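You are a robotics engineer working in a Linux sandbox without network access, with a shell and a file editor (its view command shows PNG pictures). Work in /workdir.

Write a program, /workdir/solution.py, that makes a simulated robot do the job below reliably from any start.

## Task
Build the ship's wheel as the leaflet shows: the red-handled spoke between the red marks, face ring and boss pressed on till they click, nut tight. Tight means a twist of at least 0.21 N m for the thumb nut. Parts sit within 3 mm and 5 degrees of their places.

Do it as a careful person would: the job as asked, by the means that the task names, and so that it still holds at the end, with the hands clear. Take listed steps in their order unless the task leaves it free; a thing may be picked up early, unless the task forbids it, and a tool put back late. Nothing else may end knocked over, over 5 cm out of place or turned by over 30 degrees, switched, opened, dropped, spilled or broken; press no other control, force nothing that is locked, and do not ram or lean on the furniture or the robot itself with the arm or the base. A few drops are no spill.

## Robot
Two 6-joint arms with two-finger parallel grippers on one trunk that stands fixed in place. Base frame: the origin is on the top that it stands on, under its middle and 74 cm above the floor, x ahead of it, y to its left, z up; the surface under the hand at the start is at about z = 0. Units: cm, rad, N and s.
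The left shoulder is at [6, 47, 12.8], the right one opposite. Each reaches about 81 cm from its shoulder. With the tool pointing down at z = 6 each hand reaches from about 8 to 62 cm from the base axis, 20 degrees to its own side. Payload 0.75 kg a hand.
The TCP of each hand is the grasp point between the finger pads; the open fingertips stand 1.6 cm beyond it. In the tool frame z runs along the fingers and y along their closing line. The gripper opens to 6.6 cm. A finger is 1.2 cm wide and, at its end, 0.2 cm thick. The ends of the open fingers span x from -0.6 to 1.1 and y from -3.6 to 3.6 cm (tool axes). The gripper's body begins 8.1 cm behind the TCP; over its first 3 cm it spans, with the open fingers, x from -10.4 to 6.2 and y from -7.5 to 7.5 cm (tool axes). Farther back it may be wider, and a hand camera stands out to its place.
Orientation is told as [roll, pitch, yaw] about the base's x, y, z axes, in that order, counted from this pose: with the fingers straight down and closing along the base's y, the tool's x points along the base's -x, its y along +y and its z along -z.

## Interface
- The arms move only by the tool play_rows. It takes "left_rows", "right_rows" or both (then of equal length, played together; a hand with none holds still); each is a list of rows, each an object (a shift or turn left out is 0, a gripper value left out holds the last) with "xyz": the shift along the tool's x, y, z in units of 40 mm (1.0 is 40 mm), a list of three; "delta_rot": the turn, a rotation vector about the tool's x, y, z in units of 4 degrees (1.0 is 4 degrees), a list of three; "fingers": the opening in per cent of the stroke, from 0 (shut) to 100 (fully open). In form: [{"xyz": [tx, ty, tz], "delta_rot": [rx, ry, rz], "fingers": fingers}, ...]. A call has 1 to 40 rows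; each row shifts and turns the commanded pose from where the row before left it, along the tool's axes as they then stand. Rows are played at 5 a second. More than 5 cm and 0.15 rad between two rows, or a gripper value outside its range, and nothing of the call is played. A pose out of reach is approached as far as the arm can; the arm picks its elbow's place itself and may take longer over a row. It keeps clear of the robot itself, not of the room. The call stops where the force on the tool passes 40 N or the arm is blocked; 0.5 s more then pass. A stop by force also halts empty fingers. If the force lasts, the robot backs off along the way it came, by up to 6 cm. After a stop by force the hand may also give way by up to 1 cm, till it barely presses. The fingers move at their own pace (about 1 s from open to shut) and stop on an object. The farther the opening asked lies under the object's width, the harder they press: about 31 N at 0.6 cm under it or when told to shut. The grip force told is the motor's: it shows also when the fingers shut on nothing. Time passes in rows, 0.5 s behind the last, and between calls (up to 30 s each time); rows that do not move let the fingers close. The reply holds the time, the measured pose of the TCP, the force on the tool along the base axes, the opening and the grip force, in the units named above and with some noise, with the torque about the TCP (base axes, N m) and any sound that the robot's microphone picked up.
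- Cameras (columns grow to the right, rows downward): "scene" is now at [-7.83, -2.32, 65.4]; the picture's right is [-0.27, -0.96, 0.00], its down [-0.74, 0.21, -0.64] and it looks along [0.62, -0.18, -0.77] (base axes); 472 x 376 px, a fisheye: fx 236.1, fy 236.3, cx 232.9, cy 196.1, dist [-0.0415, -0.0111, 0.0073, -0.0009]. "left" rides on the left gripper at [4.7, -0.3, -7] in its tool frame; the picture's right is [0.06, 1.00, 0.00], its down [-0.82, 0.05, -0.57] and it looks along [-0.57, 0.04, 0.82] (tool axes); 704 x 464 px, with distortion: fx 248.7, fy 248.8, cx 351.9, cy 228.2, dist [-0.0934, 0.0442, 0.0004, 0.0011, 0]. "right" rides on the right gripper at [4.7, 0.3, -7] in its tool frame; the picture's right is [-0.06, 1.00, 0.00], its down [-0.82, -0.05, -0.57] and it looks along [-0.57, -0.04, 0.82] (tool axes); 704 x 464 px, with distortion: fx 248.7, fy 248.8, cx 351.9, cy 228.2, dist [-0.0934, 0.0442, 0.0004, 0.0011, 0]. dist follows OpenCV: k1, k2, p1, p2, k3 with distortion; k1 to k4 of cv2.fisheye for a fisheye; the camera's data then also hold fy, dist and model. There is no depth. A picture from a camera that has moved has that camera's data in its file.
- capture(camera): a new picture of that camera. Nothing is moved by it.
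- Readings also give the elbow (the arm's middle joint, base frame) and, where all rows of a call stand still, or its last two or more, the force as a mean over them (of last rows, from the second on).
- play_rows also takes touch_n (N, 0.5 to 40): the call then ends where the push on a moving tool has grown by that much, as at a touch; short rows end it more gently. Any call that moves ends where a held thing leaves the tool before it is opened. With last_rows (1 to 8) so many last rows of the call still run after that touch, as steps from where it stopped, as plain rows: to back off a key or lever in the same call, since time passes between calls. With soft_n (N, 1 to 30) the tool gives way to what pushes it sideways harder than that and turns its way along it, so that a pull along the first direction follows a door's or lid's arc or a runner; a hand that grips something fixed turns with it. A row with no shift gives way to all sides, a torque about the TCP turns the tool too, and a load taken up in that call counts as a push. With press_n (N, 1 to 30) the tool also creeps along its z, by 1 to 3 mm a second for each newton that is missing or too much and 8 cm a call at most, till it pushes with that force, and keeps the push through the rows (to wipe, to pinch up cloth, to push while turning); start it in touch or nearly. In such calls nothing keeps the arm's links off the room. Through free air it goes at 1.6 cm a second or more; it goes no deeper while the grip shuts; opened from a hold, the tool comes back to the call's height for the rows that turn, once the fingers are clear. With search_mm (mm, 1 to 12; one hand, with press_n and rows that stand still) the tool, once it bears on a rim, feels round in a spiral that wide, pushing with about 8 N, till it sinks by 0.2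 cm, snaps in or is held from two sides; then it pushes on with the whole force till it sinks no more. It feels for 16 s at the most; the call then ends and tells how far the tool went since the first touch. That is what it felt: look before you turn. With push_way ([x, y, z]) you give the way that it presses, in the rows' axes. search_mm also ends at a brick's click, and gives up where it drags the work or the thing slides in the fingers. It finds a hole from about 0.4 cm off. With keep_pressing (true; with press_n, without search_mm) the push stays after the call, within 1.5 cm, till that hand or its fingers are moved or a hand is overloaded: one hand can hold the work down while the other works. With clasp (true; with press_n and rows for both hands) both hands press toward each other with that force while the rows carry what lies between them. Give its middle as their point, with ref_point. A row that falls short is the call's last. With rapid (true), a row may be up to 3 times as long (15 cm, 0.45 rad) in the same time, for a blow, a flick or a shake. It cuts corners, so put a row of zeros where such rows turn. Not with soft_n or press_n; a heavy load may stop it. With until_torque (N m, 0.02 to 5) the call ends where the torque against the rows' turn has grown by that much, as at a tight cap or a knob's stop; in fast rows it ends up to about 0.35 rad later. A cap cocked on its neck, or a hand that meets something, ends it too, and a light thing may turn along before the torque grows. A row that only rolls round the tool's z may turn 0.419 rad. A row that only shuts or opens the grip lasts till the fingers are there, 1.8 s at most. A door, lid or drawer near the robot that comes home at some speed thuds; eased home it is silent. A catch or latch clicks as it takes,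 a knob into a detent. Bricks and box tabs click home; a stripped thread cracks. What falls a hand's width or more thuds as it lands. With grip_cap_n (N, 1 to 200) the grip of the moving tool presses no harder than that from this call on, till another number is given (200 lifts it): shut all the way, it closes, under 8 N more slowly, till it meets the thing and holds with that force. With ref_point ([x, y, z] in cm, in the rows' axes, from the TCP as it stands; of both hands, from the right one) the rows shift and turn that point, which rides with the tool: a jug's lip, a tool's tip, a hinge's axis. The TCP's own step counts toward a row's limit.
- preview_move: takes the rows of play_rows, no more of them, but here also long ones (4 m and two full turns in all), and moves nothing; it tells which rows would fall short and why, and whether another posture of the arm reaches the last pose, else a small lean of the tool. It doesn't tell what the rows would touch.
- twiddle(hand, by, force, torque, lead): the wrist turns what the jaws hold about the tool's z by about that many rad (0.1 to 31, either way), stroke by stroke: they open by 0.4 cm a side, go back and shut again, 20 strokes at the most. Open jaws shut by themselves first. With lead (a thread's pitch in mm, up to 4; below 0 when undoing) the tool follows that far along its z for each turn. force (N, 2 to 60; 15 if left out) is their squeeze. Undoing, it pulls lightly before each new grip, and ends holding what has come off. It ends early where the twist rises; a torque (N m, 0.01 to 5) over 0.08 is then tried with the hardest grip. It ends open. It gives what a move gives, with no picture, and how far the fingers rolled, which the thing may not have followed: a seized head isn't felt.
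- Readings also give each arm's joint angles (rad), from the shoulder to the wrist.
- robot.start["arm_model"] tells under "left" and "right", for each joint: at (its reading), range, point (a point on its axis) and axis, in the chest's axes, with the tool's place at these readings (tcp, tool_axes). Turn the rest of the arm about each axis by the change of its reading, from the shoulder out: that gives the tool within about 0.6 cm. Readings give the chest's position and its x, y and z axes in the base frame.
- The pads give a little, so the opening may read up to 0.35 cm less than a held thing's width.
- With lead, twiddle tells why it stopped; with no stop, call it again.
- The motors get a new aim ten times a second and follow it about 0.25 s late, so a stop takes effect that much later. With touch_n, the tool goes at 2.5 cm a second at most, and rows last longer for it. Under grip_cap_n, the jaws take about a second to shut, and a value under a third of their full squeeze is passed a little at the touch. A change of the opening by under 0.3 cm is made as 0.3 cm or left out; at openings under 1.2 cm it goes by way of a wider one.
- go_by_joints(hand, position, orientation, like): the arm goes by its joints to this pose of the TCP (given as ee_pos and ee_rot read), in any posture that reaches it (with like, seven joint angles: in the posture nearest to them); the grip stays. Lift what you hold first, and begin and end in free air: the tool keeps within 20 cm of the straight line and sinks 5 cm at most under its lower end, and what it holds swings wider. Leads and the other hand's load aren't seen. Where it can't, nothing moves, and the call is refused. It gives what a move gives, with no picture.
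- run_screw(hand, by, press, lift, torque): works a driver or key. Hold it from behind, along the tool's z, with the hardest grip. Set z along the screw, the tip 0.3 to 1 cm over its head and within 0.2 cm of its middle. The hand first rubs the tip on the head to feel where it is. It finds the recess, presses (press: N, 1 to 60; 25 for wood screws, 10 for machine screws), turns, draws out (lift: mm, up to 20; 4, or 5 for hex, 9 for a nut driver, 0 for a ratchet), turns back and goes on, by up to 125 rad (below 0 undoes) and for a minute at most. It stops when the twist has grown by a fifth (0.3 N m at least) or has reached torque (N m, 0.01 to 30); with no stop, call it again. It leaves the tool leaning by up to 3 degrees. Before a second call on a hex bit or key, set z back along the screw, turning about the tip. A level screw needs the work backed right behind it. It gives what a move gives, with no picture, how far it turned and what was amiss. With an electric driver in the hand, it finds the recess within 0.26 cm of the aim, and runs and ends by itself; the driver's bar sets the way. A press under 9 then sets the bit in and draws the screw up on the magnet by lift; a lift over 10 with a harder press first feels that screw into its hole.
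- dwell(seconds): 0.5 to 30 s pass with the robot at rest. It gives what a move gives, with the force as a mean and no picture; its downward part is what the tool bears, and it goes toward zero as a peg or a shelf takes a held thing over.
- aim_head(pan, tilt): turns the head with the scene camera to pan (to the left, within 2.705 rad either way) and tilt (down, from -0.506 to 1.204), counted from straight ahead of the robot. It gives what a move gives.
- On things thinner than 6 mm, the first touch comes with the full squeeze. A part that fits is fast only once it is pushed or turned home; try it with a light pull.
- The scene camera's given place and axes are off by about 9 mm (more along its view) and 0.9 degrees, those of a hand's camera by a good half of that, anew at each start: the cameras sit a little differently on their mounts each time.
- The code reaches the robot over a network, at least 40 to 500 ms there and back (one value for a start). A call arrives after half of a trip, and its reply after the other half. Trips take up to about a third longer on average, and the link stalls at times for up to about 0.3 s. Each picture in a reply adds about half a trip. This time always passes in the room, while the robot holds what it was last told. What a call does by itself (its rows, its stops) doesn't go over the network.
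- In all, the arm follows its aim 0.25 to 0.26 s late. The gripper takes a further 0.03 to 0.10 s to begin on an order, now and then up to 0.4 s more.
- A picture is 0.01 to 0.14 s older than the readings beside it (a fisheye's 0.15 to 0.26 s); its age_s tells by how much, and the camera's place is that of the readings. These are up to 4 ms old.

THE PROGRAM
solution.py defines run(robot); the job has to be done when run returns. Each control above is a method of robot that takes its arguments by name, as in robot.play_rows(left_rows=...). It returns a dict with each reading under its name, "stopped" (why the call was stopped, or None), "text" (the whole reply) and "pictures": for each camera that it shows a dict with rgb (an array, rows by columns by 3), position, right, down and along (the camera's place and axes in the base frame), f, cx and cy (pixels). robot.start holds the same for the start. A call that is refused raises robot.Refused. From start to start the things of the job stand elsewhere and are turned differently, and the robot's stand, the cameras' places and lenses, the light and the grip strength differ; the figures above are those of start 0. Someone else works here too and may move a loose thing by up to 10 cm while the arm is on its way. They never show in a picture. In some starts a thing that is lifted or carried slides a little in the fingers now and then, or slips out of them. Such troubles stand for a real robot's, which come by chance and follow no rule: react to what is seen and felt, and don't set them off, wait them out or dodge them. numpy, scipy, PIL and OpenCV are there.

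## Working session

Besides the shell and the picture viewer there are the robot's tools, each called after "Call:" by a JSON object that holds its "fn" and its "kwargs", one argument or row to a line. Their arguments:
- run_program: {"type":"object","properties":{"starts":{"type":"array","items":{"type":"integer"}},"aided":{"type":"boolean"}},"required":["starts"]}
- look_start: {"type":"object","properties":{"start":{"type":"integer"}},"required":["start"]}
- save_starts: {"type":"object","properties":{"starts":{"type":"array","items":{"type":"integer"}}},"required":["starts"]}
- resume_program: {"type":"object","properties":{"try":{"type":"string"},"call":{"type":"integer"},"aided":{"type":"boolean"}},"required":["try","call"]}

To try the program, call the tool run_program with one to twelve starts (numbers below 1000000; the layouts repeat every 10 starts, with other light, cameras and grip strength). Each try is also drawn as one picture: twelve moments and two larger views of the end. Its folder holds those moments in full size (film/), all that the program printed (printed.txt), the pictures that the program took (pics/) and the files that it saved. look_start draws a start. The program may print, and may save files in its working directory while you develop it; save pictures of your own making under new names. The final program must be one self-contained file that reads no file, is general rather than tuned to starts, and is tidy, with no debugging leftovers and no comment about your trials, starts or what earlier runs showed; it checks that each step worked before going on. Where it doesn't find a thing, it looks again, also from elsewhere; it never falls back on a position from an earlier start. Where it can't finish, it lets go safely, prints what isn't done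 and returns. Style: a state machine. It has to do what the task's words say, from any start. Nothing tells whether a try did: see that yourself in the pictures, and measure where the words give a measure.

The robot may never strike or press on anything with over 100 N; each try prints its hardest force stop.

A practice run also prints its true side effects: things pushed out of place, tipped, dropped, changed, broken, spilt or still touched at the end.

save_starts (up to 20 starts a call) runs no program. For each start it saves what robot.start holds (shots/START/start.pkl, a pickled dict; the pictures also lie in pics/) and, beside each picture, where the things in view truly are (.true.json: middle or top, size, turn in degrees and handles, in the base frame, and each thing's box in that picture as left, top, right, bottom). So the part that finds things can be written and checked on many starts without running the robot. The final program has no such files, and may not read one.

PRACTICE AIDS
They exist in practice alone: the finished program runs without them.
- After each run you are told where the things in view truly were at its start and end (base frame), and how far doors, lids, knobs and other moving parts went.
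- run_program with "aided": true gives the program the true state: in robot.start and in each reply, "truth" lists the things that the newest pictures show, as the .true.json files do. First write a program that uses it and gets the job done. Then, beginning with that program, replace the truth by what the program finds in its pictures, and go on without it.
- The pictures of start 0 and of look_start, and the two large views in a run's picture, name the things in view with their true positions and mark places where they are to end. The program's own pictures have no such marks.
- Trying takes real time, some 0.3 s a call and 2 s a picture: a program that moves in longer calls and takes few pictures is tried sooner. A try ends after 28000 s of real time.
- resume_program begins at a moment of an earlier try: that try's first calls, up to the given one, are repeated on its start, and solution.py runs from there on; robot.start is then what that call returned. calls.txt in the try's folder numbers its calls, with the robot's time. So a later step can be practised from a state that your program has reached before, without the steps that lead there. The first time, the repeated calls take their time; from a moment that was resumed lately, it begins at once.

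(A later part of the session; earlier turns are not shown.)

```bash
cd /workdir; sed -n 1,330p src/f_job.py
```

```text
# ---------------------------------------------------------------- the job

@dataclass(eq=False)
class Step:
    """One part and its place on the wheel, with how it is handled."""
    part: Part
    place: np.ndarray
    turns: np.ndarray       # turns about its z that leave the place the same
    grasps: list            # (pose of the tool on the part, cost)
    width: float            # the opening at which it is held
    gape: float             # the opening around it
    hover: float            # the height over its place at which it is lined up
    rest: float             # the height over its place at which it rests before it is fastened
    play: tuple             # how far it shifts and turns in the fingers as a rule, along its own axes
    side: int               # the side on which it is looked for first
    setbacks: int = 0


def grasp_at(point, yaw, pitch=0.0):
    """The tool's pose with the low end of its fingertips on either side of a point."""
    axes = tool_axes(yaw, pitch)
    return pose(point - axes @ (max(0, -1.3 * pitch), 0, 1.6), axes)


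def leaflet_steps():
    clock = np.arange(12) * PI / 6
    spoke_grasps = [(grasp_at(-0.65 * UP, yaw, pitch), abs(pitch) + 0.05 * yaw)
                    for yaw in (0, PI) for pitch in (0, 0.15, -0.15, 0.3, -0.3, 0.45, -0.45)]
    ring_grasps = [(grasp_at(eyelet * [1, 1, 0] + 0.05 * UP, bearing(eyelet) + side), 0)
                   for eyelet in EYELETS for side in (PI / 2, -PI / 2)]
    round_grasps = [(grasp_at(0.17 * UP, yaw, pitch), 2 * abs(pitch))
                    for yaw in clock for pitch in (0, 0.2, -0.2, 0.4, -0.4)]
    spoke_play, round_play = (0.3, 0.1, 0.05, 0.001, 0.05, 0.02), (0.15, 0.15, 0.1, 0.03, 0.03, 0.001)
    spokes = [Step(SPOKE if k else RED_SPOKE, level(5.31 * heading(k * PI / 4) + 2.63 * UP, k * PI / 4), clock[:1],
                   spoke_grasps, 1.25, 3.2, 1.6, 0, spoke_play, 1) for k in range(8)]
    return spokes + [
        Step(RING, level(3.25 * UP, PI / 8), clock[::3], ring_grasps, 2.0, 4.4, 1.4, 0.25, Ring.DOUBT, -1),
        Step(PLATE, pose(3.28 * UP), clock, round_grasps, 5.35, 6.6, 3.3, 0, round_play, -1),
        Step(NUT, pose(4.27 * UP), clock, round_grasps, 2.8, 4.8, 2.35, 0.75, round_play, -1),
        Step(BOSS, pose(5.38 * UP), clock, round_grasps, 2.45, 4.4, 1.25, 0.2, round_play, -1)]


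def reachable(arm, goal):
    """The joint readings for a pose that the arm reaches with its hand clear of the trunk and the table, or None."""
    body = carry(goal, Arm.BODY)
    clear = norm(body[:, :2], axis=1).min() > 7 and norm((body - arm.shoulder)[:, :2], axis=1).min() > 8
    return arm.solve(goal) if clear and body[:, 2].min() > 6.5 else None


def strain(arm, goal):
    """How awkward a pose and the way down to it are; infinite where they can't be had."""
    low, high = reachable(arm, goal), reachable(arm, shifted(goal, 4.5 * UP))
    if low is None or high is None:
        return np.inf
    body = carry(goal, Arm.BODY)
    cramped = max(0, 13.5 - norm((body - arm.shoulder)[:, :2], axis=1).min())
    far_out = max(0, body[:, 0].max() - 46) + max(0, np.abs(body[:, 1]).max() - 57)
    return 2 * max(0, 0.85 - high[2]) + 0.03 * abs(low[5]) + 0.3 * cramped + 0.05 * far_out


def viewpoint(arm, target, distance, yaw):
    """A pose in which the hand's camera has a target in sight above the fingers, or None."""
    away = unit((target - arm.shoulder) * [1, 1, 0])
    for lean in (0, 0.15, -0.15, 0.3, -0.3, 0.45, 0.6):
        axes = turn(np.cross(away, UP) * lean) @ tool_axes(yaw, 0.25)
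        goal = pose(target - axes @ (distance * np.array([-0.33, 0, 0.94]) + arm.mount[:3, 3]), axes)
        body = carry(goal, Arm.BODY)
        if (reachable(arm, goal) is not None and body[:, 0].max() < 54
                and norm((body - arm.shoulder)[:, :2], axis=1).min() > 12):
            return goal
    return None


def park(arm):
    if arm.tool[1, 3] * arm.sign < 28 or arm.tool[2, 3] < 16:
        arm.travel(pose((26, 33 * arm.sign, 20), tool_axes(0)), 16)


class Job:
    """The state machine. Each state is a method that returns the next one; trouble in any of them leads to recover."""
    PATIENCE = 12
    LOOKOUTS = np.array([(x, y, 2.0) for x in (31, 40, 20) for y in (36, -36, 12, -12)])
    TIGHT, WRIST_FRICTION, SWING = 0.21, 0.08, 2.2

    def __init__(self, robot):
        self.robot = robot
        self.arms = Arm(robot, "right"), Arm(robot, "left")
        self.arm, self.uncalibrated = self.arms[0], list(self.arms)
        self.steps, self.done = leaflet_steps(), []
        self.wheel_at, self.trouble = {}, None
        self.take_up_step()

    def take_up_step(self):
        self.wheel = Wheel([(step.part.shape, step.place) for step in self.done])
        self.hint = self.lying = self.grasp = self.picked_at = self.held = self.place = None
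        self.tried, self.fumbled, self.twist = [], False, 0
        for arm in self.arms:
            arm.heard = ""

    @property
    def step(self):
        return self.steps[0]

    @property
    def part(self):
        return self.step.part

    @property
    def other(self):
        return self.arms[self.arm is self.arms[0]]

    @property
    def fast(self):
        """Whether the part has clicked home or has been tightened, where the leaflet asks for that."""
        if self.part in (RING, BOSS):
            return any(sound in arm.heard for arm in self.arms for sound in ("snap", "click"))
        return self.part is not NUT or self.twist > self.TIGHT

    @property
    def holding(self):
        return self.held is not None and 0.55 * self.step.width < self.arm.opening < self.step.width + 0.5

    def run(self):
        state = self.find_wheel
        while state:
            if DEBUG: DEBUG.state(self, state)  #DBG
            try:
                state = state()
            except (Trouble, self.robot.Refused) as trouble:
                print(f"Setback with the {self.part.name}: {trouble}.")
                if DEBUG: DEBUG.trouble(self, trouble)  #DBG
                self.trouble = trouble
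                self.step.setbacks += 1
                state = self.recover if self.step.setbacks < self.PATIENCE else self.give_up

    def use(self, arm):
        self.arm = arm
        park(self.other)

    # The wheel

    def find_wheel(self):
        picture = self.robot.start["pictures"]["scene"]
        if self.trouble:
            for arm in self.arms:
                park(arm)
            self.robot.aim_head(pan=(0, 0.35, -0.35)[self.step.setbacks % 3], tilt=0.95)
            picture = self.robot.capture(camera="scene")["pictures"]["scene"]
        middle = self.wheel.sweep(View(picture), (28, 0), 30, 0, 1)[0]
        if self.wheel_at:
            shift = (middle - self.wheel_at[self.arm])[:3, 3] * [1, 1, 0]
            self.wheel_at = {arm: shifted(at, shift) for arm, at in self.wheel_at.items()}
        else:
            self.wheel_at = dict.fromkeys(self.arms, middle)
        return self.calibrate if self.uncalibrated else self.survey

    def calibrate(self):
        """Calibrates one arm: its camera by its fingers, then its joints by the wheel as seen from several sides."""
        arm = self.uncalibrated[0]
        self.use(arm)
        park(arm)
        views, openings = [], []
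        for opening in (2.5, Arm.STROKE):
            arm.set_opening(opening)
            views.insert(0, arm.look())
            openings.insert(0, arm.opening)
        if arm.calibrate_mount(views, openings) < 0.6:
            arm.travel(pose((30, (10 + 3 * self.step.setbacks) * arm.sign, 20), tool_axes(0)), 16)
            raise Trouble("the fingers can't be made out")
        sightings, yaw_seen, worst = [], None, 0
        for yaw, distance in ((0, 26), (-1.5, 20), (-2.4, 16), (0.1, 14), (1.2, 18)):
            middle = self.wheel_at[arm][:3, 3]
            goal = viewpoint(arm, middle + 3 * UP, distance, yaw * arm.sign)
            if goal is not None:
                arm.travel(goal, 14)
                view = arm.look()
                fit = self.wheel.find(view, middle, yaw_seen)
                if fit.good():
                    sightings.append((view.joints, inv(view.pose) @ fit.pose))
                    worst = arm.calibrate_joints(sightings)
                    self.wheel_at[arm] = arm.tool @ arm.mount @ sightings[-1][1]
                    yaw_seen = bearing(self.wheel_at[arm][:, 0])
                if DEBUG: DEBUG.log("sighting", arm.side, fit.quality, worst, self.wheel_at[arm][:3, 3])  #DBG
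        if len(sightings) < 3 or worst > 0.4:
            arm.offsets, arm.mount = np.zeros(6), arm.finger_mount
            raise WheelLost("the sightings of the wheel don't agree")
        self.uncalibrated.pop(0)
        return self.calibrate if self.uncalibrated else self.find_part

    def sight_wheel(self, arm, view):
        """Brings the wheel's pose up to date from a view. Each arm keeps it in the frame of its own calibration."""
        before = self.wheel_at[arm]
        fit = self.wheel.follow(view, before)
        if not fit.good(0.6, 80):
            fit = max(fit, self.wheel.find(view, before[:3, 3], bearing(before[:, 0])), key=Fit.merit)
        if DEBUG: DEBUG.log("wheel", fit.quality, fit.count, DEBUG.mm(offset(before, fit.pose)), DEBUG.brief(self.wheel))  #DBG
        if not fit.good(0.5, 80) or tilt(fit.pose) > 0.1:
            raise WheelLost("the wheel is not where it was")
        change = inv(before) @ fit.pose
        self.wheel_at = {one: at @ level(change[:3, 3] * [1, 1, 0], bearing(change[:, 0]))
                         for one, at in self.wheel_at.items()}
        self.wheel_at[arm] = fit.pose

    def seen_in_place(self, step, arm, view):
        """Whether a view shows a part in its place or, as long as it isn't fastened, resting just over it."""
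        place = self.wheel_at[arm] @ step.place
        rest = step.rest if step is self.step and not self.fast else 0
        fit = step.part.fit(view, [shifted(place, share * rest * UP) for share in (1, 0.5, 0)], 4)
        miss = offset(place, fit.pose)
        if DEBUG: DEBUG.log("in place?", step.part.name, fit.quality, fit.count, DEBUG.mm(miss), DEBUG.brief(step.part, step))  #DBG
        return (step.part.confirms(view, fit) and norm(miss[:2]) < 0.22 and -0.2 < miss[2] < rest + 0.2
                and norm(miss[3:]) < (0.03 if step.part is RING else 0.06))

    def survey(self):
        """Looks the wheel over. Spokes that have left their slots are taken up again."""
        arm = self.arm
        self.use(arm)
        arm.set_opening(Arm.STROKE)
        unseen, placed = list(self.done) if len(self.done) <= 8 and not (self.part is RING and self.fast) else [], False
        for yaw, distance in ((0, 22), (-1.6, 20), (1.2, 20), (-2.6, 20)):
            goal = viewpoint(arm, self.wheel_at[arm][:3, 3] + 3 * UP, distance, yaw * arm.sign)
            if goal is not None:
                arm.travel(goal, 14)
                view = arm.look()
                self.sight_wheel(arm, view)
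                unseen = [step for step in unseen if not self.seen_in_place(step, arm, view)]
                placed = placed or (self.tried and self.seen_in_place(self.step, arm, view))
                if not unseen and (placed or yaw or not self.tried):
                    break
        if unseen:
            self.done = [step for step in self.done if step not in unseen]
            self.steps = unseen + self.steps
            self.take_up_step()
            self.hint = (self.wheel_at[arm] @ self.step.place)[:3, 3]
            self.tried.append((self.hint, None))
            raise Trouble("it has left its slot")
        return self.fasten if placed else self.find_part

    # Taking a part

    def find_part(self):
        start = np.array([31, 36 * self.step.side, 2]) if self.hint is None else self.hint
        lookouts = sorted(self.LOOKOUTS, key=lambda target: norm(target - start))
        for target in lookouts if self.hint is None else [self.hint + (3, 0, 0)] + lookouts:
            arm = self.arms[int(target[1] + 8 * self.step.side > 0)]
            goal = viewpoint(arm, target, 28, 0)
            if goal is None:
                continue
            self.use(arm)
            arm.set_opening(Arm.STROKE)
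            arm.travel(goal)
            fits = [fit for fit in self.part.find_all(arm.look(), target, 20) if self.to_be_had(fit.pose)]
            if DEBUG: DEBUG.log("found", [(round(float(f.quality), 2), f.pose[:3, 3].round(1).tolist()) for f in fits[:6]])  #DBG
            if fits:
                self.note_lying(min(fits, key=lambda fit: 0.03 * norm(fit.pose[:3, 3] - start) - fit.quality
                                    + 0.3 * self.tries_at(fit.pose)).pose)
                return self.plan_grasp
        raise Trouble("it can't be found")

    def tries_at(self, frame):
        return sum(norm((spot - frame[:3, 3])[:2]) < 1 for spot, grasp in self.tried if grasp is not None)

    def to_be_had(self, frame):
        """Whether a part that was seen lies on the table and is none of those in the wheel."""
        built_in = any(self.part.overlap(self.wheel_at[self.arm] @ step.place, frame)
                       for step in self.done if step.part.shape is self.part.shape)
        return frame[0, 3] < 52 and abs(frame[1, 3]) < 62 and not built_in

    def note_lying(self, frame):
        self.lying = frame if tilt(frame) > 0.06 else levelled(frame)
        self.hint = frame[:3, 3]

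    def best_place(self, arm, grasp, start, known):
        """The cost and the turn of the place to which a grasp brings the part best; known keeps strains for reuse."""
        options = []
        for angle in self.step.turns:
            place = self.step.place @ level((0, 0, 0), angle)
            there = self.wheel_at[arm] @ place @ grasp
            key = (there.round(2) + 0.0).tobytes()
            if key not in known:
                known[key] = strain(arm, there) - 0.1 * (self.part is RING) * there[1, 3] * arm.sign
            options.append((known[key] + 0.03 * abs(wrap(bearing(there[:, 0]) - bearing(start[:, 0]))), place))
        return min(options, key=lambda option: option[0])

    def plan_grasp(self):
        """Chooses the arm and the grasp that serve both for taking and for placing; one that has failed costs more."""
        for arm in (self.arm, self.other):
            lying, known = self.wheel_at[arm] @ inv(self.wheel_at[self.arm]) @ self.lying, {}
            costs = []
            for grasp, cost in self.step.grasps:
                start = lying @ grasp
                cost += strain(arm, start) + 4 * abs(start[2, 1])
                cost += sum(norm((spot - lying[:3, 3])[:2]) < 2 and norm(axes - start[:3, :3]) < 0.8
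                            for spot, axes in self.tried if axes is not None)
                costs.append(cost + self.best_place(arm, grasp, start, known)[0] if np.isfinite(cost) else cost)
            if np.isfinite(min(costs)):
                self.use(arm)
                self.lying, self.grasp = lying, self.step.grasps[np.argmin(costs)][0]
                self.tried.append((lying[:3, 3], (lying @ self.grasp)[:3, :3]))
                if DEBUG: DEBUG.log("grasp", arm.side, min(costs), (lying @ self.grasp)[:3, 2], tilt(lying))  #DBG
                return self.approach
        self.tried.append((self.lying[:3, 3], np.eye(3)))
        raise Trouble("it is out of reach")

    def sight_lying(self, view):
        if self.part is RING and norm(view.eye - self.lying[:3, 3]) < 19:
            fit = fit_outline(view, RING_SHAPE, self.lying, (0.2, 0.2, 0.1, 0.002, 0.002, 0.005), (3, 2, 2))
        else:
            fit = self.part.locate(view, self.lying, 24)
        if DEBUG: DEBUG.log("lying", fit.quality, fit.count, fit.pose[:3, 3], DEBUG.mm(offset(self.lying, fit.pose)))  #DBG
        if not self.part.confirms(view, fit) or abs(offset(self.lying, fit.pose)[5]) > 0.5:
            raise Trouble("it is not where it was")
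        self.note_lying(fit.pose)

    def over_grasp(self):
        return lifted(shifted(self.lying @ self.grasp, 4 * UP), 7.5)

    def approach(self):
        arm = self.arm
        if self.part is RING:
            goal = viewpoint(arm, self.lying[:3, 3], 21, bearing(-(self.lying @ self.grasp)[:, 0]))
            if goal is not None:
                arm.travel(goal)
                self.sight_lying(arm.look())
        arm.travel(self.over_grasp())
        arm.set_opening(self.step.gape)
        for _ in range(4):
            before = self.lying
```

```bash
cd /workdir; sed -n 330,640p src/f_job.py; cat dev/debug.py dev/full.py dev/lib.py dev/show.py
```

```text
            before = self.lying
            self.sight_lying(arm.look())
            if norm(offset(before, self.lying)[3:5]) > 0.12 and len(self.tried) < 2 * self.step.setbacks + 2:
                return self.plan_grasp
            miss = difference(self.over_grasp(), arm.tool)
            if norm(miss[:2]) < 0.3 and abs(miss[2]) < 1 and norm(miss[3:]) < 0.04:
                break
            arm.move(self.over_grasp())
        return self.grip

    def grip(self):
        arm, goal = self.arm, self.lying @ self.grasp
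        arm.move(shifted(goal, 1.5 * UP), step=1)
        arm.settle(shifted(goal, 1.5 * UP), 0.15)
        arm.move(goal, step=0.5)
        arm.settle(goal)
        if difference(arm.tool, goal)[2] > 0.35:
            raise Trouble("something is in the way of the fingers")
        arm.set_opening(0)
        self.picked_at, self.held, self.fumbled = arm.tool, inv(arm.tool) @ self.lying, False
        self.held[1, 3] = inv(self.grasp)[1, 3]
        if DEBUG: DEBUG.log("gripped", arm.opening, DEBUG.mm(offset(inv(self.grasp), self.held)))  #DBG
        self.feel_held()
        arm.move(shifted(arm.tool, 3 * UP), step=1)
        self.feel_held()
        return self.carry

    def feel_held(self):
        if not self.holding:
            raise Trouble("it is not in the fingers")

    # Putting it on the wheel

    def goal(self, height):
        """The tool's pose for the held part to be that high over its place."""
        return self.wheel_at[self.arm] @ shifted(self.place, height * UP) @ inv(self.held)

    def watch_from_the_side(self, arm):
        axes = turn([-0.5 * arm.sign, 0, 0]) @ tool_axes(0, 0.25)
        eye = self.wheel_at[arm][:3, 3] + 4 * UP - 24 * axes @ [-0.3, 0, 0.95]
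        arm.set_opening(Arm.STROKE)
        arm.travel(pose(eye - axes @ arm.mount[:3, 3], axes), 16)

    def carry(self):
        arm = self.arm
        if self.part is RING and not self.fumbled:
            self.watch_from_the_side(self.other)
            self.sight_wheel(self.other, self.other.look())
        self.place = self.best_place(arm, inv(self.held), arm.tool, {})[1]
        arm.travel(self.goal(max(self.step.hover + 1, 4)))
        return self.line_up

    def sight_held(self, view):
        """Fits the part in the fingers; where it doesn't look as before, it is searched for as if it had slid."""
        tool, shape = self.arm.tool, self.part.shape
        fit = fit_outline(view, shape, tool @ self.held, self.step.play)
        if not fit.good(0.85):
            slid = [tool @ pose((0, 0, 1 + drop), turn([0, angle, 0])) @ pose((0, 0, -1)) @ self.held
                    for drop in (0, -0.4, 0.4) for angle in np.arange(-4, 5) * 0.1]
            other = self.part.fit(view, slid, 30)
            if DEBUG: DEBUG.log("  slid?", fit.quality, other.quality, DEBUG.mm(offset(fit.pose, other.pose)))  #DBG
            if other.merit() > 1.1 * fit.merit():
                return other
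        return fit

    def measure(self):
        """Sees the held part and the wheel in one picture; gives the part's offset from its place."""
        arm = self.arm
        self.feel_held()
        view = arm.look()
        if self.part is RING:
            eye = self.other
            view = eye.look()
            fit = RING.fit(view, [self.wheel_at[eye] @ inv(self.wheel_at[arm]) @ arm.tool @ self.held], 0)
        else:
            eye = arm
            fit = self.sight_held(view)
        if DEBUG: DEBUG.log("held", fit.quality, fit.count, DEBUG.mm(offset(inv(self.grasp), inv(arm.tool) @ self.wheel_at[arm] @ inv(self.wheel_at[eye]) @ fit.pose)))  #DBG
        if not fit.good(0.5):
            raise Trouble("it can't be made out in the fingers")
        self.sight_wheel(eye, view.without(self.part.shape, fit.pose))
        on_wheel = inv(self.wheel_at[eye]) @ fit.pose
        self.held = inv(arm.tool) @ self.wheel_at[arm] @ on_wheel
        miss = offset(self.place, on_wheel)
        if self.part not in (RING, SPOKE, RED_SPOKE):
            self.place, miss[5] = self.place @ level((0, 0, 0), miss[5]), 0
        if DEBUG: DEBUG.log("  off", DEBUG.mm(miss), DEBUG.brief(self.part, self.step))  #DBG
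        return miss

    def line_up(self):
        arm, hover = self.arm, self.step.hover
        miss = self.measure()
        if norm(miss[:2]) > 1:
            arm.move(self.goal(miss[2]))
        for round_ in range(10):
            arm.move(self.goal(hover), step=1)
            miss, slack = self.measure(), 1 + 0.15 * round_
            if (norm(miss[:2]) < 0.07 * slack and abs(miss[2] - hover) < 0.25 * slack
                    and norm([*miss[3:5], 2 * miss[5]]) < 0.02 * slack):
                return self.lower
        raise Trouble("it can't be lined up")

    def lower(self):
        arm, rest = self.arm, self.step.rest
        for height in (self.step.hover - 1.2, rest)[self.part is not PLATE:]:
            arm.move(self.goal(height - 0.2), step=0.35, free=False)
            miss = self.measure()
            if miss[2] > height + 0.2:
                arm.push(4)
                miss = self.measure()
            if miss[2] > height + 0.3 or norm(miss[:2]) > 0.3:
                raise Trouble("it has caught on something")
        return self.press_boss if self.part is BOSS else self.release

    def release(self):
        arm = self.arm
        self.held = None
        arm.ease()
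        arm.set_opening(min(self.step.width + 1.5, Arm.STROKE))
        arm.move(shifted(arm.tool, 4 * UP), step=1)
        return self.check

    def check(self):
        eye = self.other if self.part is RING else self.arm
        view = eye.look()
        self.hint = (self.wheel_at[eye] @ self.step.place)[:3, 3]
        self.sight_wheel(eye, view.without(self.part.shape, self.wheel_at[eye] @ self.step.place))
        if not self.seen_in_place(self.step, eye, view):
            raise Trouble("it isn't seen in its place")
        return self.fasten

    # Fastening it

    def fasten(self):
        if not self.fast:
            return {RING: self.press_ring, NUT: self.screw_nut, BOSS: self.find_part}[self.part]
        if len(self.steps) == 1:
            return self.finish
        self.done.append(self.steps.pop(0))
        self.take_up_step()
        return self.survey if self.part is RING else self.find_part

    def press_ring(self):
        """Both hands press on the ring, opposite each other, so that it goes down level."""
        across = heading(PI / 2 + (0, 0.35, -0.35)[self.step.setbacks % 3])
        for arm in (self.arm, self.other):
            outward = arm.sign * across
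            spot = self.wheel_at[arm][:3, 3] + 8.5 * outward + 4.7 * UP
            goal = pose(spot, turn(0.2 * np.cross(UP, outward))) @ grasp_at(0 * UP, bearing(across) - PI / 2)
            arm.set_opening(0)
            arm.travel(shifted(goal, UP))
            arm.settle(shifted(goal, UP))
            arm.move(shifted(goal, -0.1 * UP), step=0.5, free=False)
        for force in (10, 16, 22, 28):
            clicked = self.fast
            play({arm: arm.rows_to_push(force, 5) + STILL for arm in self.arms})
            if DEBUG: DEBUG.log("press", force, self.fast, [(arm.tool[:3, 3], arm.reply[arm.side + "_ft_force"]) for arm in self.arms])  #DBG
            if clicked:
                break
        play({arm: arm.rows_to_push(0, 5) for arm in self.arms})
        for arm in self.arms:
            arm.rise(10.5)
        if not self.fast:
            raise Trouble("it doesn't click")
        self.watch_from_the_side(self.other)
        return self.check

    def press_boss(self):
        for force in (6, 12, 18, 24):
            clicked = self.fast
            self.arm.push(force)
            if DEBUG: DEBUG.log("press", force, self.fast, self.arm.tool[:3, 3], self.arm.reply[self.arm.side + "_ft_force"])  #DBG
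            if clicked:
                break
        if not self.fast:
            raise Trouble("it doesn't click")
        return self.release

    def around_nut(self, height):
        """The upright tool around the nut at that height over its seat, with the wrist wound back for a stroke."""
        nut = carry(self.wheel_at[self.arm] @ self.step.place, height * UP)
        return grasp_at(nut + 0.27 * UP, bearing(nut - self.arm.shoulder) + self.SWING)

    def sight_nut(self, height):
        """The height over its seat of the nut on the stud."""
        arm = self.arm
        view = arm.look()
        self.sight_wheel(arm, view.without(NUT_SHAPE, self.wheel_at[arm] @ shifted(self.step.place, height * UP)))
        seat = self.wheel_at[arm] @ self.step.place
        fit = max((fit_outline(view, NUT_SHAPE, shifted(seat, start * UP), (0.03, 0.03, 1, 0.005, 0.005, 0.001))
                   for start in (height, 0.1, 0.7)), key=Fit.merit)
        if DEBUG: DEBUG.log("nut", fit.quality, DEBUG.mm(offset(seat, fit.pose)), DEBUG.brief(NUT))  #DBG
        if not fit.good(0.5):
            raise Trouble("it isn't seen on the stud")
        return offset(seat, fit.pose)[2]

    def screw_nut(self):
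        """Runs the nut down stroke by stroke with the nearer arm, and tightens it."""
        self.use(min(self.arms, key=lambda arm: norm(self.wheel_at[arm][:3, 3] - arm.shoulder) - 3 * (arm is self.arm)))
        arm, heights, twists = self.arm, [self.step.rest], []
        arm.set_opening(self.step.gape)
        arm.travel(shifted(self.around_nut(heights[-1]), 2 * UP))
        while len(twists) < 3 and self.twist < self.TIGHT + 0.07:
            heights.append(self.sight_nut(heights[-1]))
            if len(heights) > 22 or (len(heights) > 6 and heights[-1] > max(0.1, heights[-6] - 0.12)):
                raise Trouble("it doesn't run down the thread")
            goal = self.around_nut(heights[-1])
            arm.move(goal, step=0.7)
            arm.settle(goal, 0.1)
            arm.set_opening(0)
            if abs(arm.opening - self.step.width) > 0.35:
                raise Trouble("it is not in the fingers")
            start = arm.joints[5]
            play({arm: arm.rows_to_push(4, 3)})
            stroke = arm.rows_to_roll(2 * self.SWING, 0.3 if heights[-1] > 0.25 else 0.14)
            if play({arm: stroke}, until_torque=0.12) and heights[-1] < 0.25:
                twists.append(self.tighten())
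                self.twist = max(twists)
            arm.ease()
            arm.set_opening(self.step.gape)
            if len(twists) < 3 and self.twist < self.TIGHT + 0.07:
                play({arm: arm.rows_to_roll(-abs(arm.joints[5] - start), 0.35) + STILL})
        arm.move(shifted(arm.tool, 4 * UP), step=1)
        if not self.fast:
            raise Trouble("it doesn't get tight")
        return self.check

    def tighten(self):
        """Creeps on with the nut, pressing the wheel onto the table so that it stays; gives the greatest twist."""
        arm, twist = self.arm, 0
        height = arm.tool[2, 3]
        arm.push(10)
        for _ in range(13):
            play({arm: arm.rows_to_roll(0.04, 0.03) + STILL})
            if DEBUG: DEBUG.log("creep", arm.tool[2, 3] - height, arm.opening, arm.reply[arm.side + "_ft_force"], arm.reply[arm.side + "_moment"])  #DBG
            if arm.tool[2, 3] < height - 0.3:
                break
            twist = max(twist, arm.reply[arm.side + "_moment"][2] - self.WRIST_FRICTION)
            if twist > self.TIGHT + 0.07:
                break
        return twist

    # After trouble, and the end

    def put_back(self):
        """Sets the held part down where it was taken from."""
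        arm = self.arm
        if self.part is RING:
            park(self.other)
        goal = self.lying @ inv(self.held)
        goal = goal if arm.solve(goal) is not None else self.picked_at
        arm.travel(shifted(goal, 2 * UP))
        arm.settle(shifted(goal, 2 * UP))
        arm.move(goal, step=0.5, free=False)
        self.hint = self.lying[:3, 3]

    def free_hands(self):
        """Lets go where the hands are and lifts them."""
        self.held = None
        for arm in (self.arm, self.other):
            arm.ease()
            if arm is self.arm and arm.opening < self.step.gape - 0.3:
                arm.set_opening(self.step.gape)
            arm.rise(11.5)

    def recover(self):
        """A part that is still held gets a second go and is then put back. Else the hands let go and look anew."""
        self.arm.ease()
        if self.holding and not (self.part is BOSS and self.fast):
            second_go = not self.fumbled and not isinstance(self.trouble, WheelLost)
            self.fumbled = True
            if second_go:
                return self.carry
            if self.step.setbacks % 4:
                self.put_back()
        elif self.held is not None:
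            self.hint = (self.arm.tool @ self.held)[:3, 3] * [1, 1, 0] + 2 * UP
        self.free_hands()
        return self.find_wheel if self.uncalibrated or isinstance(self.trouble, WheelLost) else self.survey

    def withdraw(self):
        for arm in (self.arm, self.other):
            try:
                park(arm)
            except (Trouble, self.robot.Refused) as trouble:
                print(f"The {arm.side} hand stays where it is: {trouble}.")

    def give_up(self):
        for action in (self.put_back, self.free_hands)[not self.holding or self.fast and self.part is BOSS:]:
            try:
                action()
            except (Trouble, self.robot.Refused) as trouble:
                print(f"While letting go: {trouble}.")
        self.withdraw()
        print("Not done: " + ", ".join(step.part.name for step in self.steps) + ".")

    def finish(self):
        self.withdraw()
        print("The wheel is built.")


def run(robot):
    Job(robot).run()
import pickle, time, os
np.set_printoptions(precision=3, suppress=True, linewidth=220)
class Spy:
    def __init__(s, robot):
        s.r = robot; s.start = robot.start; s.Refused = robot.Refused; s.n = 0; s.t = robot.start.get('time', 0); s.truth = robot.start.get('truth')
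    def __getattr__(s, name):
        def call(**k):
            brief = {a: (len(b) if a.endswith('rows') and isinstance(b, list) else b) for a, b in k.items() if a not in ('like', 'position', 'orientation')}
            try: r = getattr(s.r, name)(**k)
            except s.Refused as e:
                DEBUG.log('REFUSED', name, brief, e); raise
            s.n += 1; s.t = r.get('time', s.t); s.truth = r.get('truth') or s.truth
            if name == 'capture': s.rgb = r['pictures'][k['camera']]
            extra = {a: b for a, b in r.items() if not a.startswith(('left_', 'right_', 'chest', 'head', 'left joints', 'right joints')) and a not in ('time', 'text', 'pictures', 'truth', 'taken') and b is not None}
            h = k.get('hand') or ('left' if 'left_rows' in k else 'right')
            print(s.n, s.t, name, brief, *([r[h + '_ee_pos'], 'F', r[h + '_ft_force'], 'M', r[h + '_moment'], r[h + '_opening'], r[h + '_grip_force']] if h + '_ee_pos' in r else []), extra or '', file=DEBUG.calls, flush=True)
            if extra: DEBUG.log('   >>', name, extra)
            return r
        return call
class Debug:
    def __init__(s):
        s.f = open('log.txt', 'w'); s.calls = open('mycalls.txt', 'w'); s.les = open('lessons.txt', 'w'); s.k = 0; s.robot = None; os.makedirs('v', exist_ok=True); s.pending = None
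    def wrap(s, robot):
        s.robot = Spy(robot); return s.robot
    def log(s, *a):
        print('[%d %.0f v%d]' % (s.robot.n, s.robot.t, s.k), *[np.round(x, 3) if isinstance(x, (float, np.floating)) else x for x in a], file=s.f, flush=True)
    def view(s, arm, view):
        s.flush(); s.k += 1; view.number = s.k; view.fits = []; pic = s.robot.rgb
        cv2.imwrite('v/%03d.jpg' % s.k, pic['rgb'][..., ::-1], [1, 95])
        s.pending = (view, dict({a: b for a, b in pic.items() if a != 'rgb'}, pose=view.pose.copy(), tool=view.tool, hidden=cv2.imencode('.png', view.hidden)[1], side=arm and arm.side, opening=arm and arm.opening, truth=s.robot.truth))
        s.flush()
    def flush(s):
        if s.pending: pickle.dump(dict(s.pending[1], fits=s.pending[0].fits), open('v/%03d.pkl' % s.pending[0].number, 'wb'))
    def fit(s, view, frame, points, found, name):
        if hasattr(view, 'fits'): view.fits.append((name, frame, view.project(carry(frame, points)).astype(np.float16), found))
    def lesson(s, arm, goal, ways):
        print(s.robot.n, arm.side[0], ways.astype(int), ((goal - arm.joints) * 1000).round(1), (10 * difference(arm.chain.forward(goal), arm.chain.forward(arm.joints))[:3]).round(1), (arm.learnt * 1000).round(0).ravel(), file=s.les, flush=True)
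    def spring(s, arm, stopped):
        if not hasattr(s, 'sp'): s.sp = open('spring.txt', 'w')
        a = arm.chain.inverse(arm.aim, arm.joints)
        if a is None or stopped: return
        tau = arm.chain.jacobian(arm.joints).T @ np.r_[np.array(arm.reply[arm.side + '_ft_force']) / 100, arm.reply[arm.side + '_moment']]
        print(s.robot.n, arm.sign, int(arm.aim_known), *np.round(np.r_[a - arm.joints, arm.lead(arm.joints, np.zeros(6)), tau, arm.joints], 5), file=s.sp, flush=True)
    def true(s, name):
        return [t for t in (s.robot.truth or []) if t['name'] == name]
DEBUG = Debug()
def _mm(six): return np.r_[six[:3] * 10, np.degrees(six[3:])].round(1)
def _brief(part, step=None):
    name = {'boss': 'red boss', 'red-handled spoke': 'red handled spoke'}.get(part.name, part.name); w = DEBUG.true('wheel back')
    T = DEBUG.true(name)
    if name == 'spoke' and w: T = [t for t in T if norm(np.subtract(t['centre'], w[0]['centre'])) < 13 and abs(wrap(np.radians(t['yaw'] - w[0]['yaw']) - bearing((step or DEBUG.job.step).place[:, 0]))) < .35]
    return ' '.join('T%s %d/%d' % (np.round(np.array(t['centre']) - ([*w[0]['centre'][:2], 0] if w and name != 'wheel back' else 0), 1).tolist(), t['yaw'], t['tilt']) for t in T)
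def _state(job, state):
    DEBUG.job = job; DEBUG.log('==', state.__name__, job.part.name if job.steps else '', len(job.steps), job.arm.side)
DEBUG.mm, DEBUG.brief, DEBUG.state = _mm, _brief, _state
def _trouble(job, trouble):
    DEBUG.log('!! TROUBLE', trouble)
    try:
        r = job.robot.r.capture(camera='scene'); DEBUG.robot.n += 1
        cv2.imwrite('v/%03d_scene.jpg' % DEBUG.k, r['pictures']['scene']['rgb'][..., ::-1], [1, 95])
        name = {'boss': 'red boss', 'red-handled spoke': 'red handled spoke'}.get(job.part.name, job.part.name)
        DEBUG.log('   truth', [(t['centre'], t['yaw'], t['tilt']) for t in r.get('truth') or [] if t['name'] in (name, 'wheel back')])
    except Exception as e: DEBUG.log('   no scene', e)
DEBUG.trouble = _trouble
def run(robot):
    job = Job(DEBUG.wrap(robot))
    try: job.run()
    finally: DEBUG.flush()
import glob, pickle, time
text=''.join(open(f).read() for f in sorted(glob.glob('/workdir/src/*.py')))
exec(compile(text,'src','exec'))
np.set_printoptions(precision=2, suppress=True, linewidth=200)
class _D:
    def fit(s, view, frame, points, found, name):
        if hasattr(view,'fits'): view.fits.append((name, frame, view.project(carry(frame, points)), found))
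    def log(s,*a): print(*a)
DEBUG=_D()
def load(run,n):
    run=glob.glob(f'/workdir/runs/{run.replace("_","_start")}')[0]
    d=pickle.load(open(f'{run}/v/{n:03d}.pkl','rb')); d['rgb']=cv2.imread(f'{run}/v/{n:03d}.jpg')[...,::-1]
    v=View(d); v.pose=d['pose']; v.tool=d['tool']; v.hidden=cv2.imdecode(d['hidden'],0); v.fits=[]; v.truth=d['truth']; v.old=d['fits']; v.rgb=d['rgb']; v.opening=d['opening']; v.side=d['side']
    return v
def draw(v, items, S=1, crop=None):
    im=cv2.resize(np.ascontiguousarray(v.rgb[...,::-1]),None,fx=S,fy=S,interpolation=cv2.INTER_CUBIC)
    for shape,frame in items:
        o=shape.outline(carry(inv(frame),v.eye))
        for p in v.project(carry(frame,o[:,:3])): cv2.circle(im,tuple((((p+.5)*S-.5)*16).astype(int)),10,(0,255,0),-1,cv2.LINE_AA,4)
    if crop is not None:
        x,y,h=(np.array(crop)*S).astype(int); im=np.pad(im,((h,h),(h,h),(0,0)))[y:y+2*h,x:x+2*h]
    return im
def tile(ims,c):
    H=max(i.shape[0] for i in ims); W=max(i.shape[1] for i in ims); M=np.zeros(((len(ims)+c-1)//c*H,c*W,3),np.uint8)
    for k,i in enumerate(ims): M[k//c*H:k//c*H+i.shape[0],k%c*W:k%c*W+i.shape[1]]=i
    cv2.imwrite('/workdir/tmp/m.png',M)
"""show.py RUN N [N ...] [-s scale] [-c cols] [-p]: views with their last fits"""
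import sys, pickle, cv2, numpy as np, glob
a=sys.argv[1:]; opt={'-s':'1','-c':'2','-f':'3'}
for k in list(opt):
    if k in a: i=a.index(k); opt[k]=a[i+1]; del a[i:i+2]
run=glob.glob(f'/workdir/runs/{a[0]}*')[0] if '_' not in a[0] else glob.glob(f'/workdir/runs/{a[0].replace("_","_start")}')[0]
S=float(opt['-s']); ims=[]
for n in a[1:]:
    im=cv2.imread(f'{run}/v/{int(n):03d}.jpg'); d=pickle.load(open(f'{run}/v/{int(n):03d}.pkl','rb'))
    im=cv2.resize((255*(im/255.)**.8).astype(np.uint8),None,fx=S,fy=S,interpolation=cv2.INTER_CUBIC if S>1 else cv2.INTER_AREA)
    best={}
    for name,fr,uv,found in d['fits']:
        key=(name,)+tuple(np.round(fr[:2,3]/2.5))
        if key not in best or found.mean()>=best[key][1].mean()-.03: best[key]=(uv,found)
    for uv,found in sorted(best.values(),key=lambda b:-b[1].mean())[:int(opt['-f'])]:
        for p,f in zip(uv.astype(float),found): cv2.circle(im,tuple((((p+.5)*S-.5)*16).astype(int)),10,(0,255,0) if f else (255,0,255),-1,cv2.LINE_AA,4)
    cv2.putText(im,n,(3,14),0,.5,(255,0,255),1); ims.append(im)
c=int(opt['-c']); H=max(i.shape[0] for i in ims); W=max(i.shape[1] for i in ims); M=np.zeros(((len(ims)+c-1)//c*H,c*W,3),np.uint8)
for k,i in enumerate(ims): M[k//c*H:k//c*H+i.shape[0],k%c*W:k%c*W+i.shape[1]]=i
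cv2.imwrite('/workdir/tmp/m.png',M)
```

```bash
cd /workdir; for s in 22 25 26 27; do echo "--- $s"; grep -n -B7 "TROUBLE" runs/014_start$s/log.txt | grep -v "==" | cut -c1-260 | head -70; done | head -150
```

```text
--- 22
265-[238 494 v72] found [(0.95, [35.1, 51.8, 0.3])]
267-[238 494 v72] grasp left 0.228 [ 0.183 -0.024 -0.983] 0.185
269-[241 502 v73] lying 0.321 237 [35.685 52.93  -1.221] [  1.6  12.3 -15.6  -0.    0.9  -0.1]
270:[241 502 v73] !! TROUBLE it is not where it was
--
292-[254 530 v76] in place? spoke 0.433 104 [-1.6 -1.   5.7 -0.   0.  -0.3] 
294-[257 537 v77] found [(0.79, [34.4, 50.8, 1.7]), (0.65, [34.5, 50.7, 0.3])]
296-[257 537 v77] grasp left 0.536 [ 0.149 -0.009 -0.989] 0.0
298-[258 545 v77]    >> play_rows {'stopped': 'stopped in row 13 (left hand): the arm was blocked (hand on something outside); the commanded pose is now the measured one', 'stops so far': 1, 'stopped in row 13 (left hand)': 'the arm was blocked (hand on someth
299:[258 545 v77] !! TROUBLE a move was stopped: stopped in row 13 (left hand): the arm was blocked (hand on something outside); the commanded pose is now the measured one
--
327-[270 569 v80] in place? spoke 0.721 172 [-0.4 -0.8 -2.1 -0.  -0.3  0.1] T[-4.1, -6.6, 2.6] 149/90
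328-[270 569 v80] in place? spoke 0.891 238 [ 0.  -0.4 -1.3  0.   1.4 -0.2] T[6.6, -4.1, 2.6] -121/90
329-[270 569 v80] in place? spoke 0.406 101 [-1.2 -1.   3.2  0.   0.1 -0.6] 
330-[271 578 v80]    >> play_rows {'stops so far': 1}
331-[272 578 v81] wheel 0.934 618 [-0.1 -0.   0.5  0.  -0.2 -0. ] T[29.7, 1.7, 3.1] -31/0
332-[272 578 v81] in place? spoke 0.709 237 [ 1.1 -0.8 -4.   0.   0.1 -0.1] T[-4.1, -6.6, 2.6] 149/90
333-[272 578 v81] in place? spoke 0.296 179 [-1.4  0.4  1.5  0.   0.3  0.1] 
334:[272 578 v81] !! TROUBLE it has left its slot
--
365-[286 608 v85] found [(0.75, [40.1, 50.7, 1.5])]
367-[286 608 v85] grasp left 0.495 [ 0.149 -0.012 -0.989] 0.0
369-[287 617 v85]    >> play_rows {'stops so far': 1}
370-[288 618 v85]    >> play_rows {'stops so far': 1}
371-[289 618 v86] lying 0.599 227 [33.496 50.851  0.967] [ 65.7   3.7  -4.9 -18.   -0.  178.9]
372:[289 618 v86] !! TROUBLE it is not where it was
--
484-[338 722 v101] in place? spoke 0.748 234 [ 1.  -0.1 -1.5  0.   0.9 -0.8] T[-6.8, 4.1, 2.6] 58/90
485-[338 722 v101] in place? spoke 0.786 238 [ 1.7 -0.6 -1.9  0.   0.7 -0.2] T[-7.8, -1.9, 2.6] 104/90
486-[338 722 v101] in place? spoke 0.849 238 [-0.3 -0.5 -0.6  0.   1.6 -0.1] T[6.6, -4.1, 2.6] -121/90
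487-[338 722 v101] in place? spoke 0.767 180 [-0.4 -0.9 -2.1  0.  -0.   0.1] T[-4.1, -6.6, 2.6] 149/90
488-[339 731 v101]    >> play_rows {'stops so far': 1}
489-[340 731 v102] wheel 0.918 610 [-0.7 -0.4  0.2 -0.1 -0.2 -0. ] T[29.7, 1.7, 3.1] -31/0
490-[340 731 v102] in place? spoke 0.7 237 [-0.5 -0.8 -0.9 -0.   0.7 -0.1] T[-4.1, -6.6, 2.6] 149/90
491:[340 731 v102] !! TROUBLE it has left its slot
--
512-[349 747 v104] in place? spoke 0.887 231 [ 0.9  0.2 -1.9 -0.   1.  -0.7] T[-6.8, 4.1, 2.6] 58/90
513-[350 754 v104]    >> play_rows {'stops so far': 1}
514-[351 754 v105] wheel 0.83 618 [ 0.3 -0.  -0.2  0.1  0.3 -0.1] T[29.7, 1.7, 3.1] -31/0
515-[351 754 v105] in place? spoke 0.793 237 [ 0.7  0.5 -2.3 -0.   1.  -0. ] T[-2.0, 7.5, 2.6] 14/90
516-[352 762 v105]    >> play_rows {'stops so far': 1}
517-[353 762 v106] wheel 0.913 621 [-0.2  0.1  0.3 -0.  -0.2  0. ] T[29.7, 1.7, 3.1] -31/0
518-[353 762 v106] in place? spoke 0.769 238 [-0.2  0.7 -1.   0.   1.5  0.1] T[-2.0, 7.5, 2.6] 14/90
519:[353 762 v106] !! TROUBLE it has left its slot
--
566-[383 836 v115] grasp left 0.287 [ 0. -0. -1.] 0.0
568-[384 840 v115]    >> play_rows {'stops so far': 1}
569-[385 846 v115]    >> play_rows {'stops so far': 1}
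570-[386 847 v115]    >> play_rows {'stops so far': 1}
571-[387 847 v116] lying 0.459 185 [26.043  5.085  2.611] [-2.2  0.1  2.3 -0.   1.  -0.1]
572:[387 847 v116] !! TROUBLE it is not where it was
--
769-[503 1055 v151] found [(0.88, [38.4, -42.9, 0.5])]
771-[503 1055 v151] grasp right 0.05 [ 0.  0. -1.] 0.0
773-[504 1064 v151]    >> play_rows {'stops so far': 1}
774-[505 1066 v151]    >> play_rows {'stops so far': 1}
775-[506 1066 v152] lying 0.007 143 [ 40.348 -42.468  -0.641] [ 19.5   4.1 -11.   -0.   -0.    0. ]
776:[506 1066 v152] !! TROUBLE it is not where it was
--- 25
23-[38 93 v14] sighting left 0.902 0.04 [30.206 -0.112 -0.002]
25-[41 100 v15] found [(0.85, [33.9, 28.9, -0.3])]
27-[41 100 v15] grasp left 0.252 [ 0.245 -0.028 -0.969] 0.099
29-[44 109 v16] lying 0.489 237 [34.532 29.397  0.314] [ 6.   6.   5.2 -0.  -1.4  0.1]
30:[44 109 v16] !! TROUBLE it is not where it was
--
58-[74 174 v23] held 0.738 141 [-0.8 -0.1  1.9  0.   0.9  0.6]
59-[74 174 v23] wheel 0.731 309 [-0.1 -0.1  0.   0.1 -0.  -0. ] T[29.9, -0.3, 3.1] 161/0
60-[74 174 v23]   off [-0.1  0.2 -0.4  0.1 -2.   0.8] T[-2.5, -7.5, 2.7] 162/89
63-[78 180 v24] wheel 0.828 383 [ 0.4  0.  -0.4 -0.1  0.   0. ] T[29.9, -0.3, 3.1] 161/0
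64-[78 180 v24] in place? red-handled spoke 0.799 194 [ 0.2  0.  -1.7 -0.  -0.1  0.6] T[-2.5, -7.5, 2.6] 162/90
65:[78 180 v24] !! TROUBLE it isn't seen in its place
--
223-[213 422 v63] found [(0.65, [43.3, 48.4, 0.3])]
225-[213 422 v63] grasp left 0.916 [-0.247 -0.044 -0.968] 0.404
227-[216 433 v64] lying 0.448 174 [41.858 49.193  1.196] [15.9 -9.   2.8 -0.   0.5  0.3]
228:[216 433 v64] !! TROUBLE it is not where it was
--
284-[263 537 v76] found []
285-[266 545 v77] found [(0.78, [32.1, 22.0, 1.8]), (0.6, [32.3, 22.2, 0.5])]
287-[266 545 v77] grasp left 0.193 [ 0.111 -0.006 -0.994] 0.111
289-[269 555 v78] lying 0.453 203 [36.655 21.683  0.35 ] [ 43.9   0.9 -19.1  44.    0.4 174.3]
290:[269 555 v78] !! TROUBLE it is not where it was
--
355-[319 660 v93] found [(0.56, [44.3, 48.0, 0.9])]
357-[319 660 v93] grasp left 0.985 [-0.251 -0.06  -0.966] 0.411
359-[322 669 v94] lying 0.362 207 [44.184 49.187 -0.862] [ -8.1 -12.5 -15.9   0.   -0.6   0.2]
360:[322 669 v94] !! TROUBLE it is not where it was
--
383-[335 697 v97] in place? spoke 0.738 237 [ 1.   0.5 -1.   0.   1.3  0.2] T[2.4, 7.4, 2.6] -18/90
384-[335 697 v97] in place? spoke 0.816 223 [ 1.  -1.  -2.7 -0.   0.5  0.1] T[-3.4, 7.0, 2.6] 26/90
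385-[335 697 v97] in place? spoke 0.239 230 [-6.2  1.   7.9  0.   0.3 -0.2] 
386-[337 706 v98] wheel 0.912 604 [ 0.  -0.2  0.2 -0.   0.1  0.1] T[29.9, -0.3, 3.1] 161/0
387-[337 706 v98] in place? spoke 0.463 164 [ 1.2 -1.2  2.2 -0.   0.5 -0. ] T[7.1, 3.5, 2.6] -64/90
388-[337 706 v98] in place? spoke 0.832 238 [ 0.4 -0.8 -1.2  0.   1.2  0.2] T[-3.4, 7.0, 2.6] 26/90
389-[337 706 v98] in place? spoke 0.241 237 [-6.3 -0.1  6.  -0.  -0.5 -0.6] 
390:[337 706 v98] !! TROUBLE it has left its slot
--
452-[382 794 v111] found []
453-[385 802 v112] found [(0.8, [35.9, 49.0, 1.3]), (0.68, [35.6, 49.7, -0.3]), (0.62, [42.5, 48.2, 0.7])]
455-[385 802 v112] grasp left 0.272 [-0.201  0.026 -0.979] 0.204
457-[388 812 v113] lying 0.39 236 [36.026 49.179  2.168] [-1.1  2.2  8.6 -0.  -0.9 -0.2]
458:[388 812 v113] !! TROUBLE it is not where it was
--
483-[401 840 v116] in place? spoke 0.814 226 [ 1.  -1.  -2.8 -0.   0.4  0.1] T[-3.4, 7.0, 2.6] 26/90
484-[401 840 v116] in place? spoke 0.697 185 [ 0.   0.8 -3.4 -0.  -1.2 -0.2] T[6.9, 3.4, 2.6] -64/90
485-[401 840 v116] in place? spoke 0.183 230 [-4.5  0.5  4.3 -0.   0.3 -0.1] 
486-[403 849 v117] wheel 0.921 593 [ 0.3 -0.2  0.2 -0.1  0.1  0.1] T[29.9, -0.3, 3.1] 161/0
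487-[403 849 v117] in place? spoke 0.857 238 [ 0.7 -0.7 -2.2  0.   0.9  0.2] T[-3.4, 7.0, 2.6] 26/90
488-[403 849 v117] in place? spoke 0.703 172 [-1.1  1.  -0.3  0.   1.3  0.2] T[6.9, 3.4, 2.6] -64/90
489-[403 849 v117] in place? spoke 0.325 237 [-1.5  0.1  3.5  0.   1.  -0.4] 
490:[403 849 v117] !! TROUBLE it has left its slot
--
612-[493 1034 v148] held 0.834 495 [ 0.5 -1.7 -0.4 -0.1  0.1 -0.2]
613-[493 1034 v148] wheel 0.839 274 [-0.1 -0.  -0.1 -0.   0.1  0.1] T[29.9, -0.3, 3.1] 161/0
614-[493 1034 v148]   off [ 2.9 -2.1 11.2  0.2 -0.3 -0.1] T[0.3, -0.3, 4.9] 161/0
615-[496 1037 v150] held 0.848 495 [ 0.5 -1.1 -0.3 -0.3  0.1 -0.2]
616-[496 1037 v150] wheel 0.842 273 [-0.4  0.   0.1  0.1  0.   0.1] T[29.9, -0.3, 3.1] 161/0
617-[496 1037 v150]   off [ 3.  -2.  11.   0.1  0.  -0.1] T[0.3, -0.3, 4.9] 161/0
618:[496 1037 v150] !! TROUBLE it has caught on something
--- 26
239-[212 476 v68] found [(0.59, [35.4, 25.7, 0.9])]
241-[212 476 v68] grasp left 0.22 [-0.  0. -1.] 0.0
243-[215 487 v69] lying 0.753 174 [30.354 25.603  2.277] [ 50.   -0.2  13.7  -0.6   0.  179.2]
244:[215 487 v69] !! TROUBLE it is not where it was
--
308-[262 602 v83] lying 0.561 198 [27.052 41.917  1.399] [17.3 -0.9 -8.6 -0.1 22.4 -0.6]
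310-[262 602 v83] grasp left 0.29 [ 0.003 -0.381 -0.924] 0.391
312-[266 616 v84] lying 0.59 134 [27.268 42.027 -0.196] [  7.1  -2.1 -14.3  -0.5 -44.8   1.7]
313-[268 621 v85] lying 0.489 237 [26.989 41.479  0.586] [-2.   2.8  9.3  0.4 44.8 -0.4]
314:[268 621 v85] !! TROUBLE it is not where it was
--
373-[315 733 v98] found [(0.62, [33.4, 46.4, -0.1])]
375-[315 733 v98] grasp left 0.339 [-0.051  0.246 -0.968] 0.404
377-[318 746 v99] lying 0.336 232 [33.124 47.022 -1.293] [ -1.6  -1.7 -13.4  -0.    0.9  -0.3]
378:[318 746 v99] !! TROUBLE it is not where it was
--
664-[669 1513 v176]    >> play_rows {'heard': 'snap'}
665-[669 1513 v176] press 12 True [35.147  0.519  6.984] [-4.2, -6.1, 15.3]
666-[670 1516 v176] press 18 True [35.147  0.509  6.965] [-5.9, -8.5, 16.4]
669-[674 1521 v177] wheel 0.69 735 [ 0.6 -0.1 -0.1  0.1 -0.2 -0.1] T[34.7, 1.5, 3.1] 157/0
670-[674 1521 v177] in place? boss 0.906 64 [ 0.4 -0.2  2.3  0.   0.   0. ] T[0.0, 0.0, 6.3] -160/0
671:[674 1521 v177] !! TROUBLE it isn't seen in its place
--
685-[693 1565 v182] lying 0.938 64 [35.072  0.636  5.535] [ 0.  -0.2  0.2  0.   0.  -0. ]
687-[698 1576 v182] gripped 2.48 [ 0.   0.1  0.7 -0.   0.  -0. ]
690-[702 1584 v183] held 1.0 40 [ 0.   0.7  0.7 -0.2  0.1 -0. ]
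691-[702 1584 v183] wheel 0.282 638 [-1.2 -0.5 -0.2 -0.4  1.5 -0.8] T[34.8, 1.3, 6.2] 163/1
692:[702 1584 v183] !! TROUBLE the wheel is not where it was
--- 27
```

```bash
cd /workdir; python3 dev/show.py 014_22 72 73 77 85 86 81 -s 1 -c 2 -f 2
```

```text
(no output)
```

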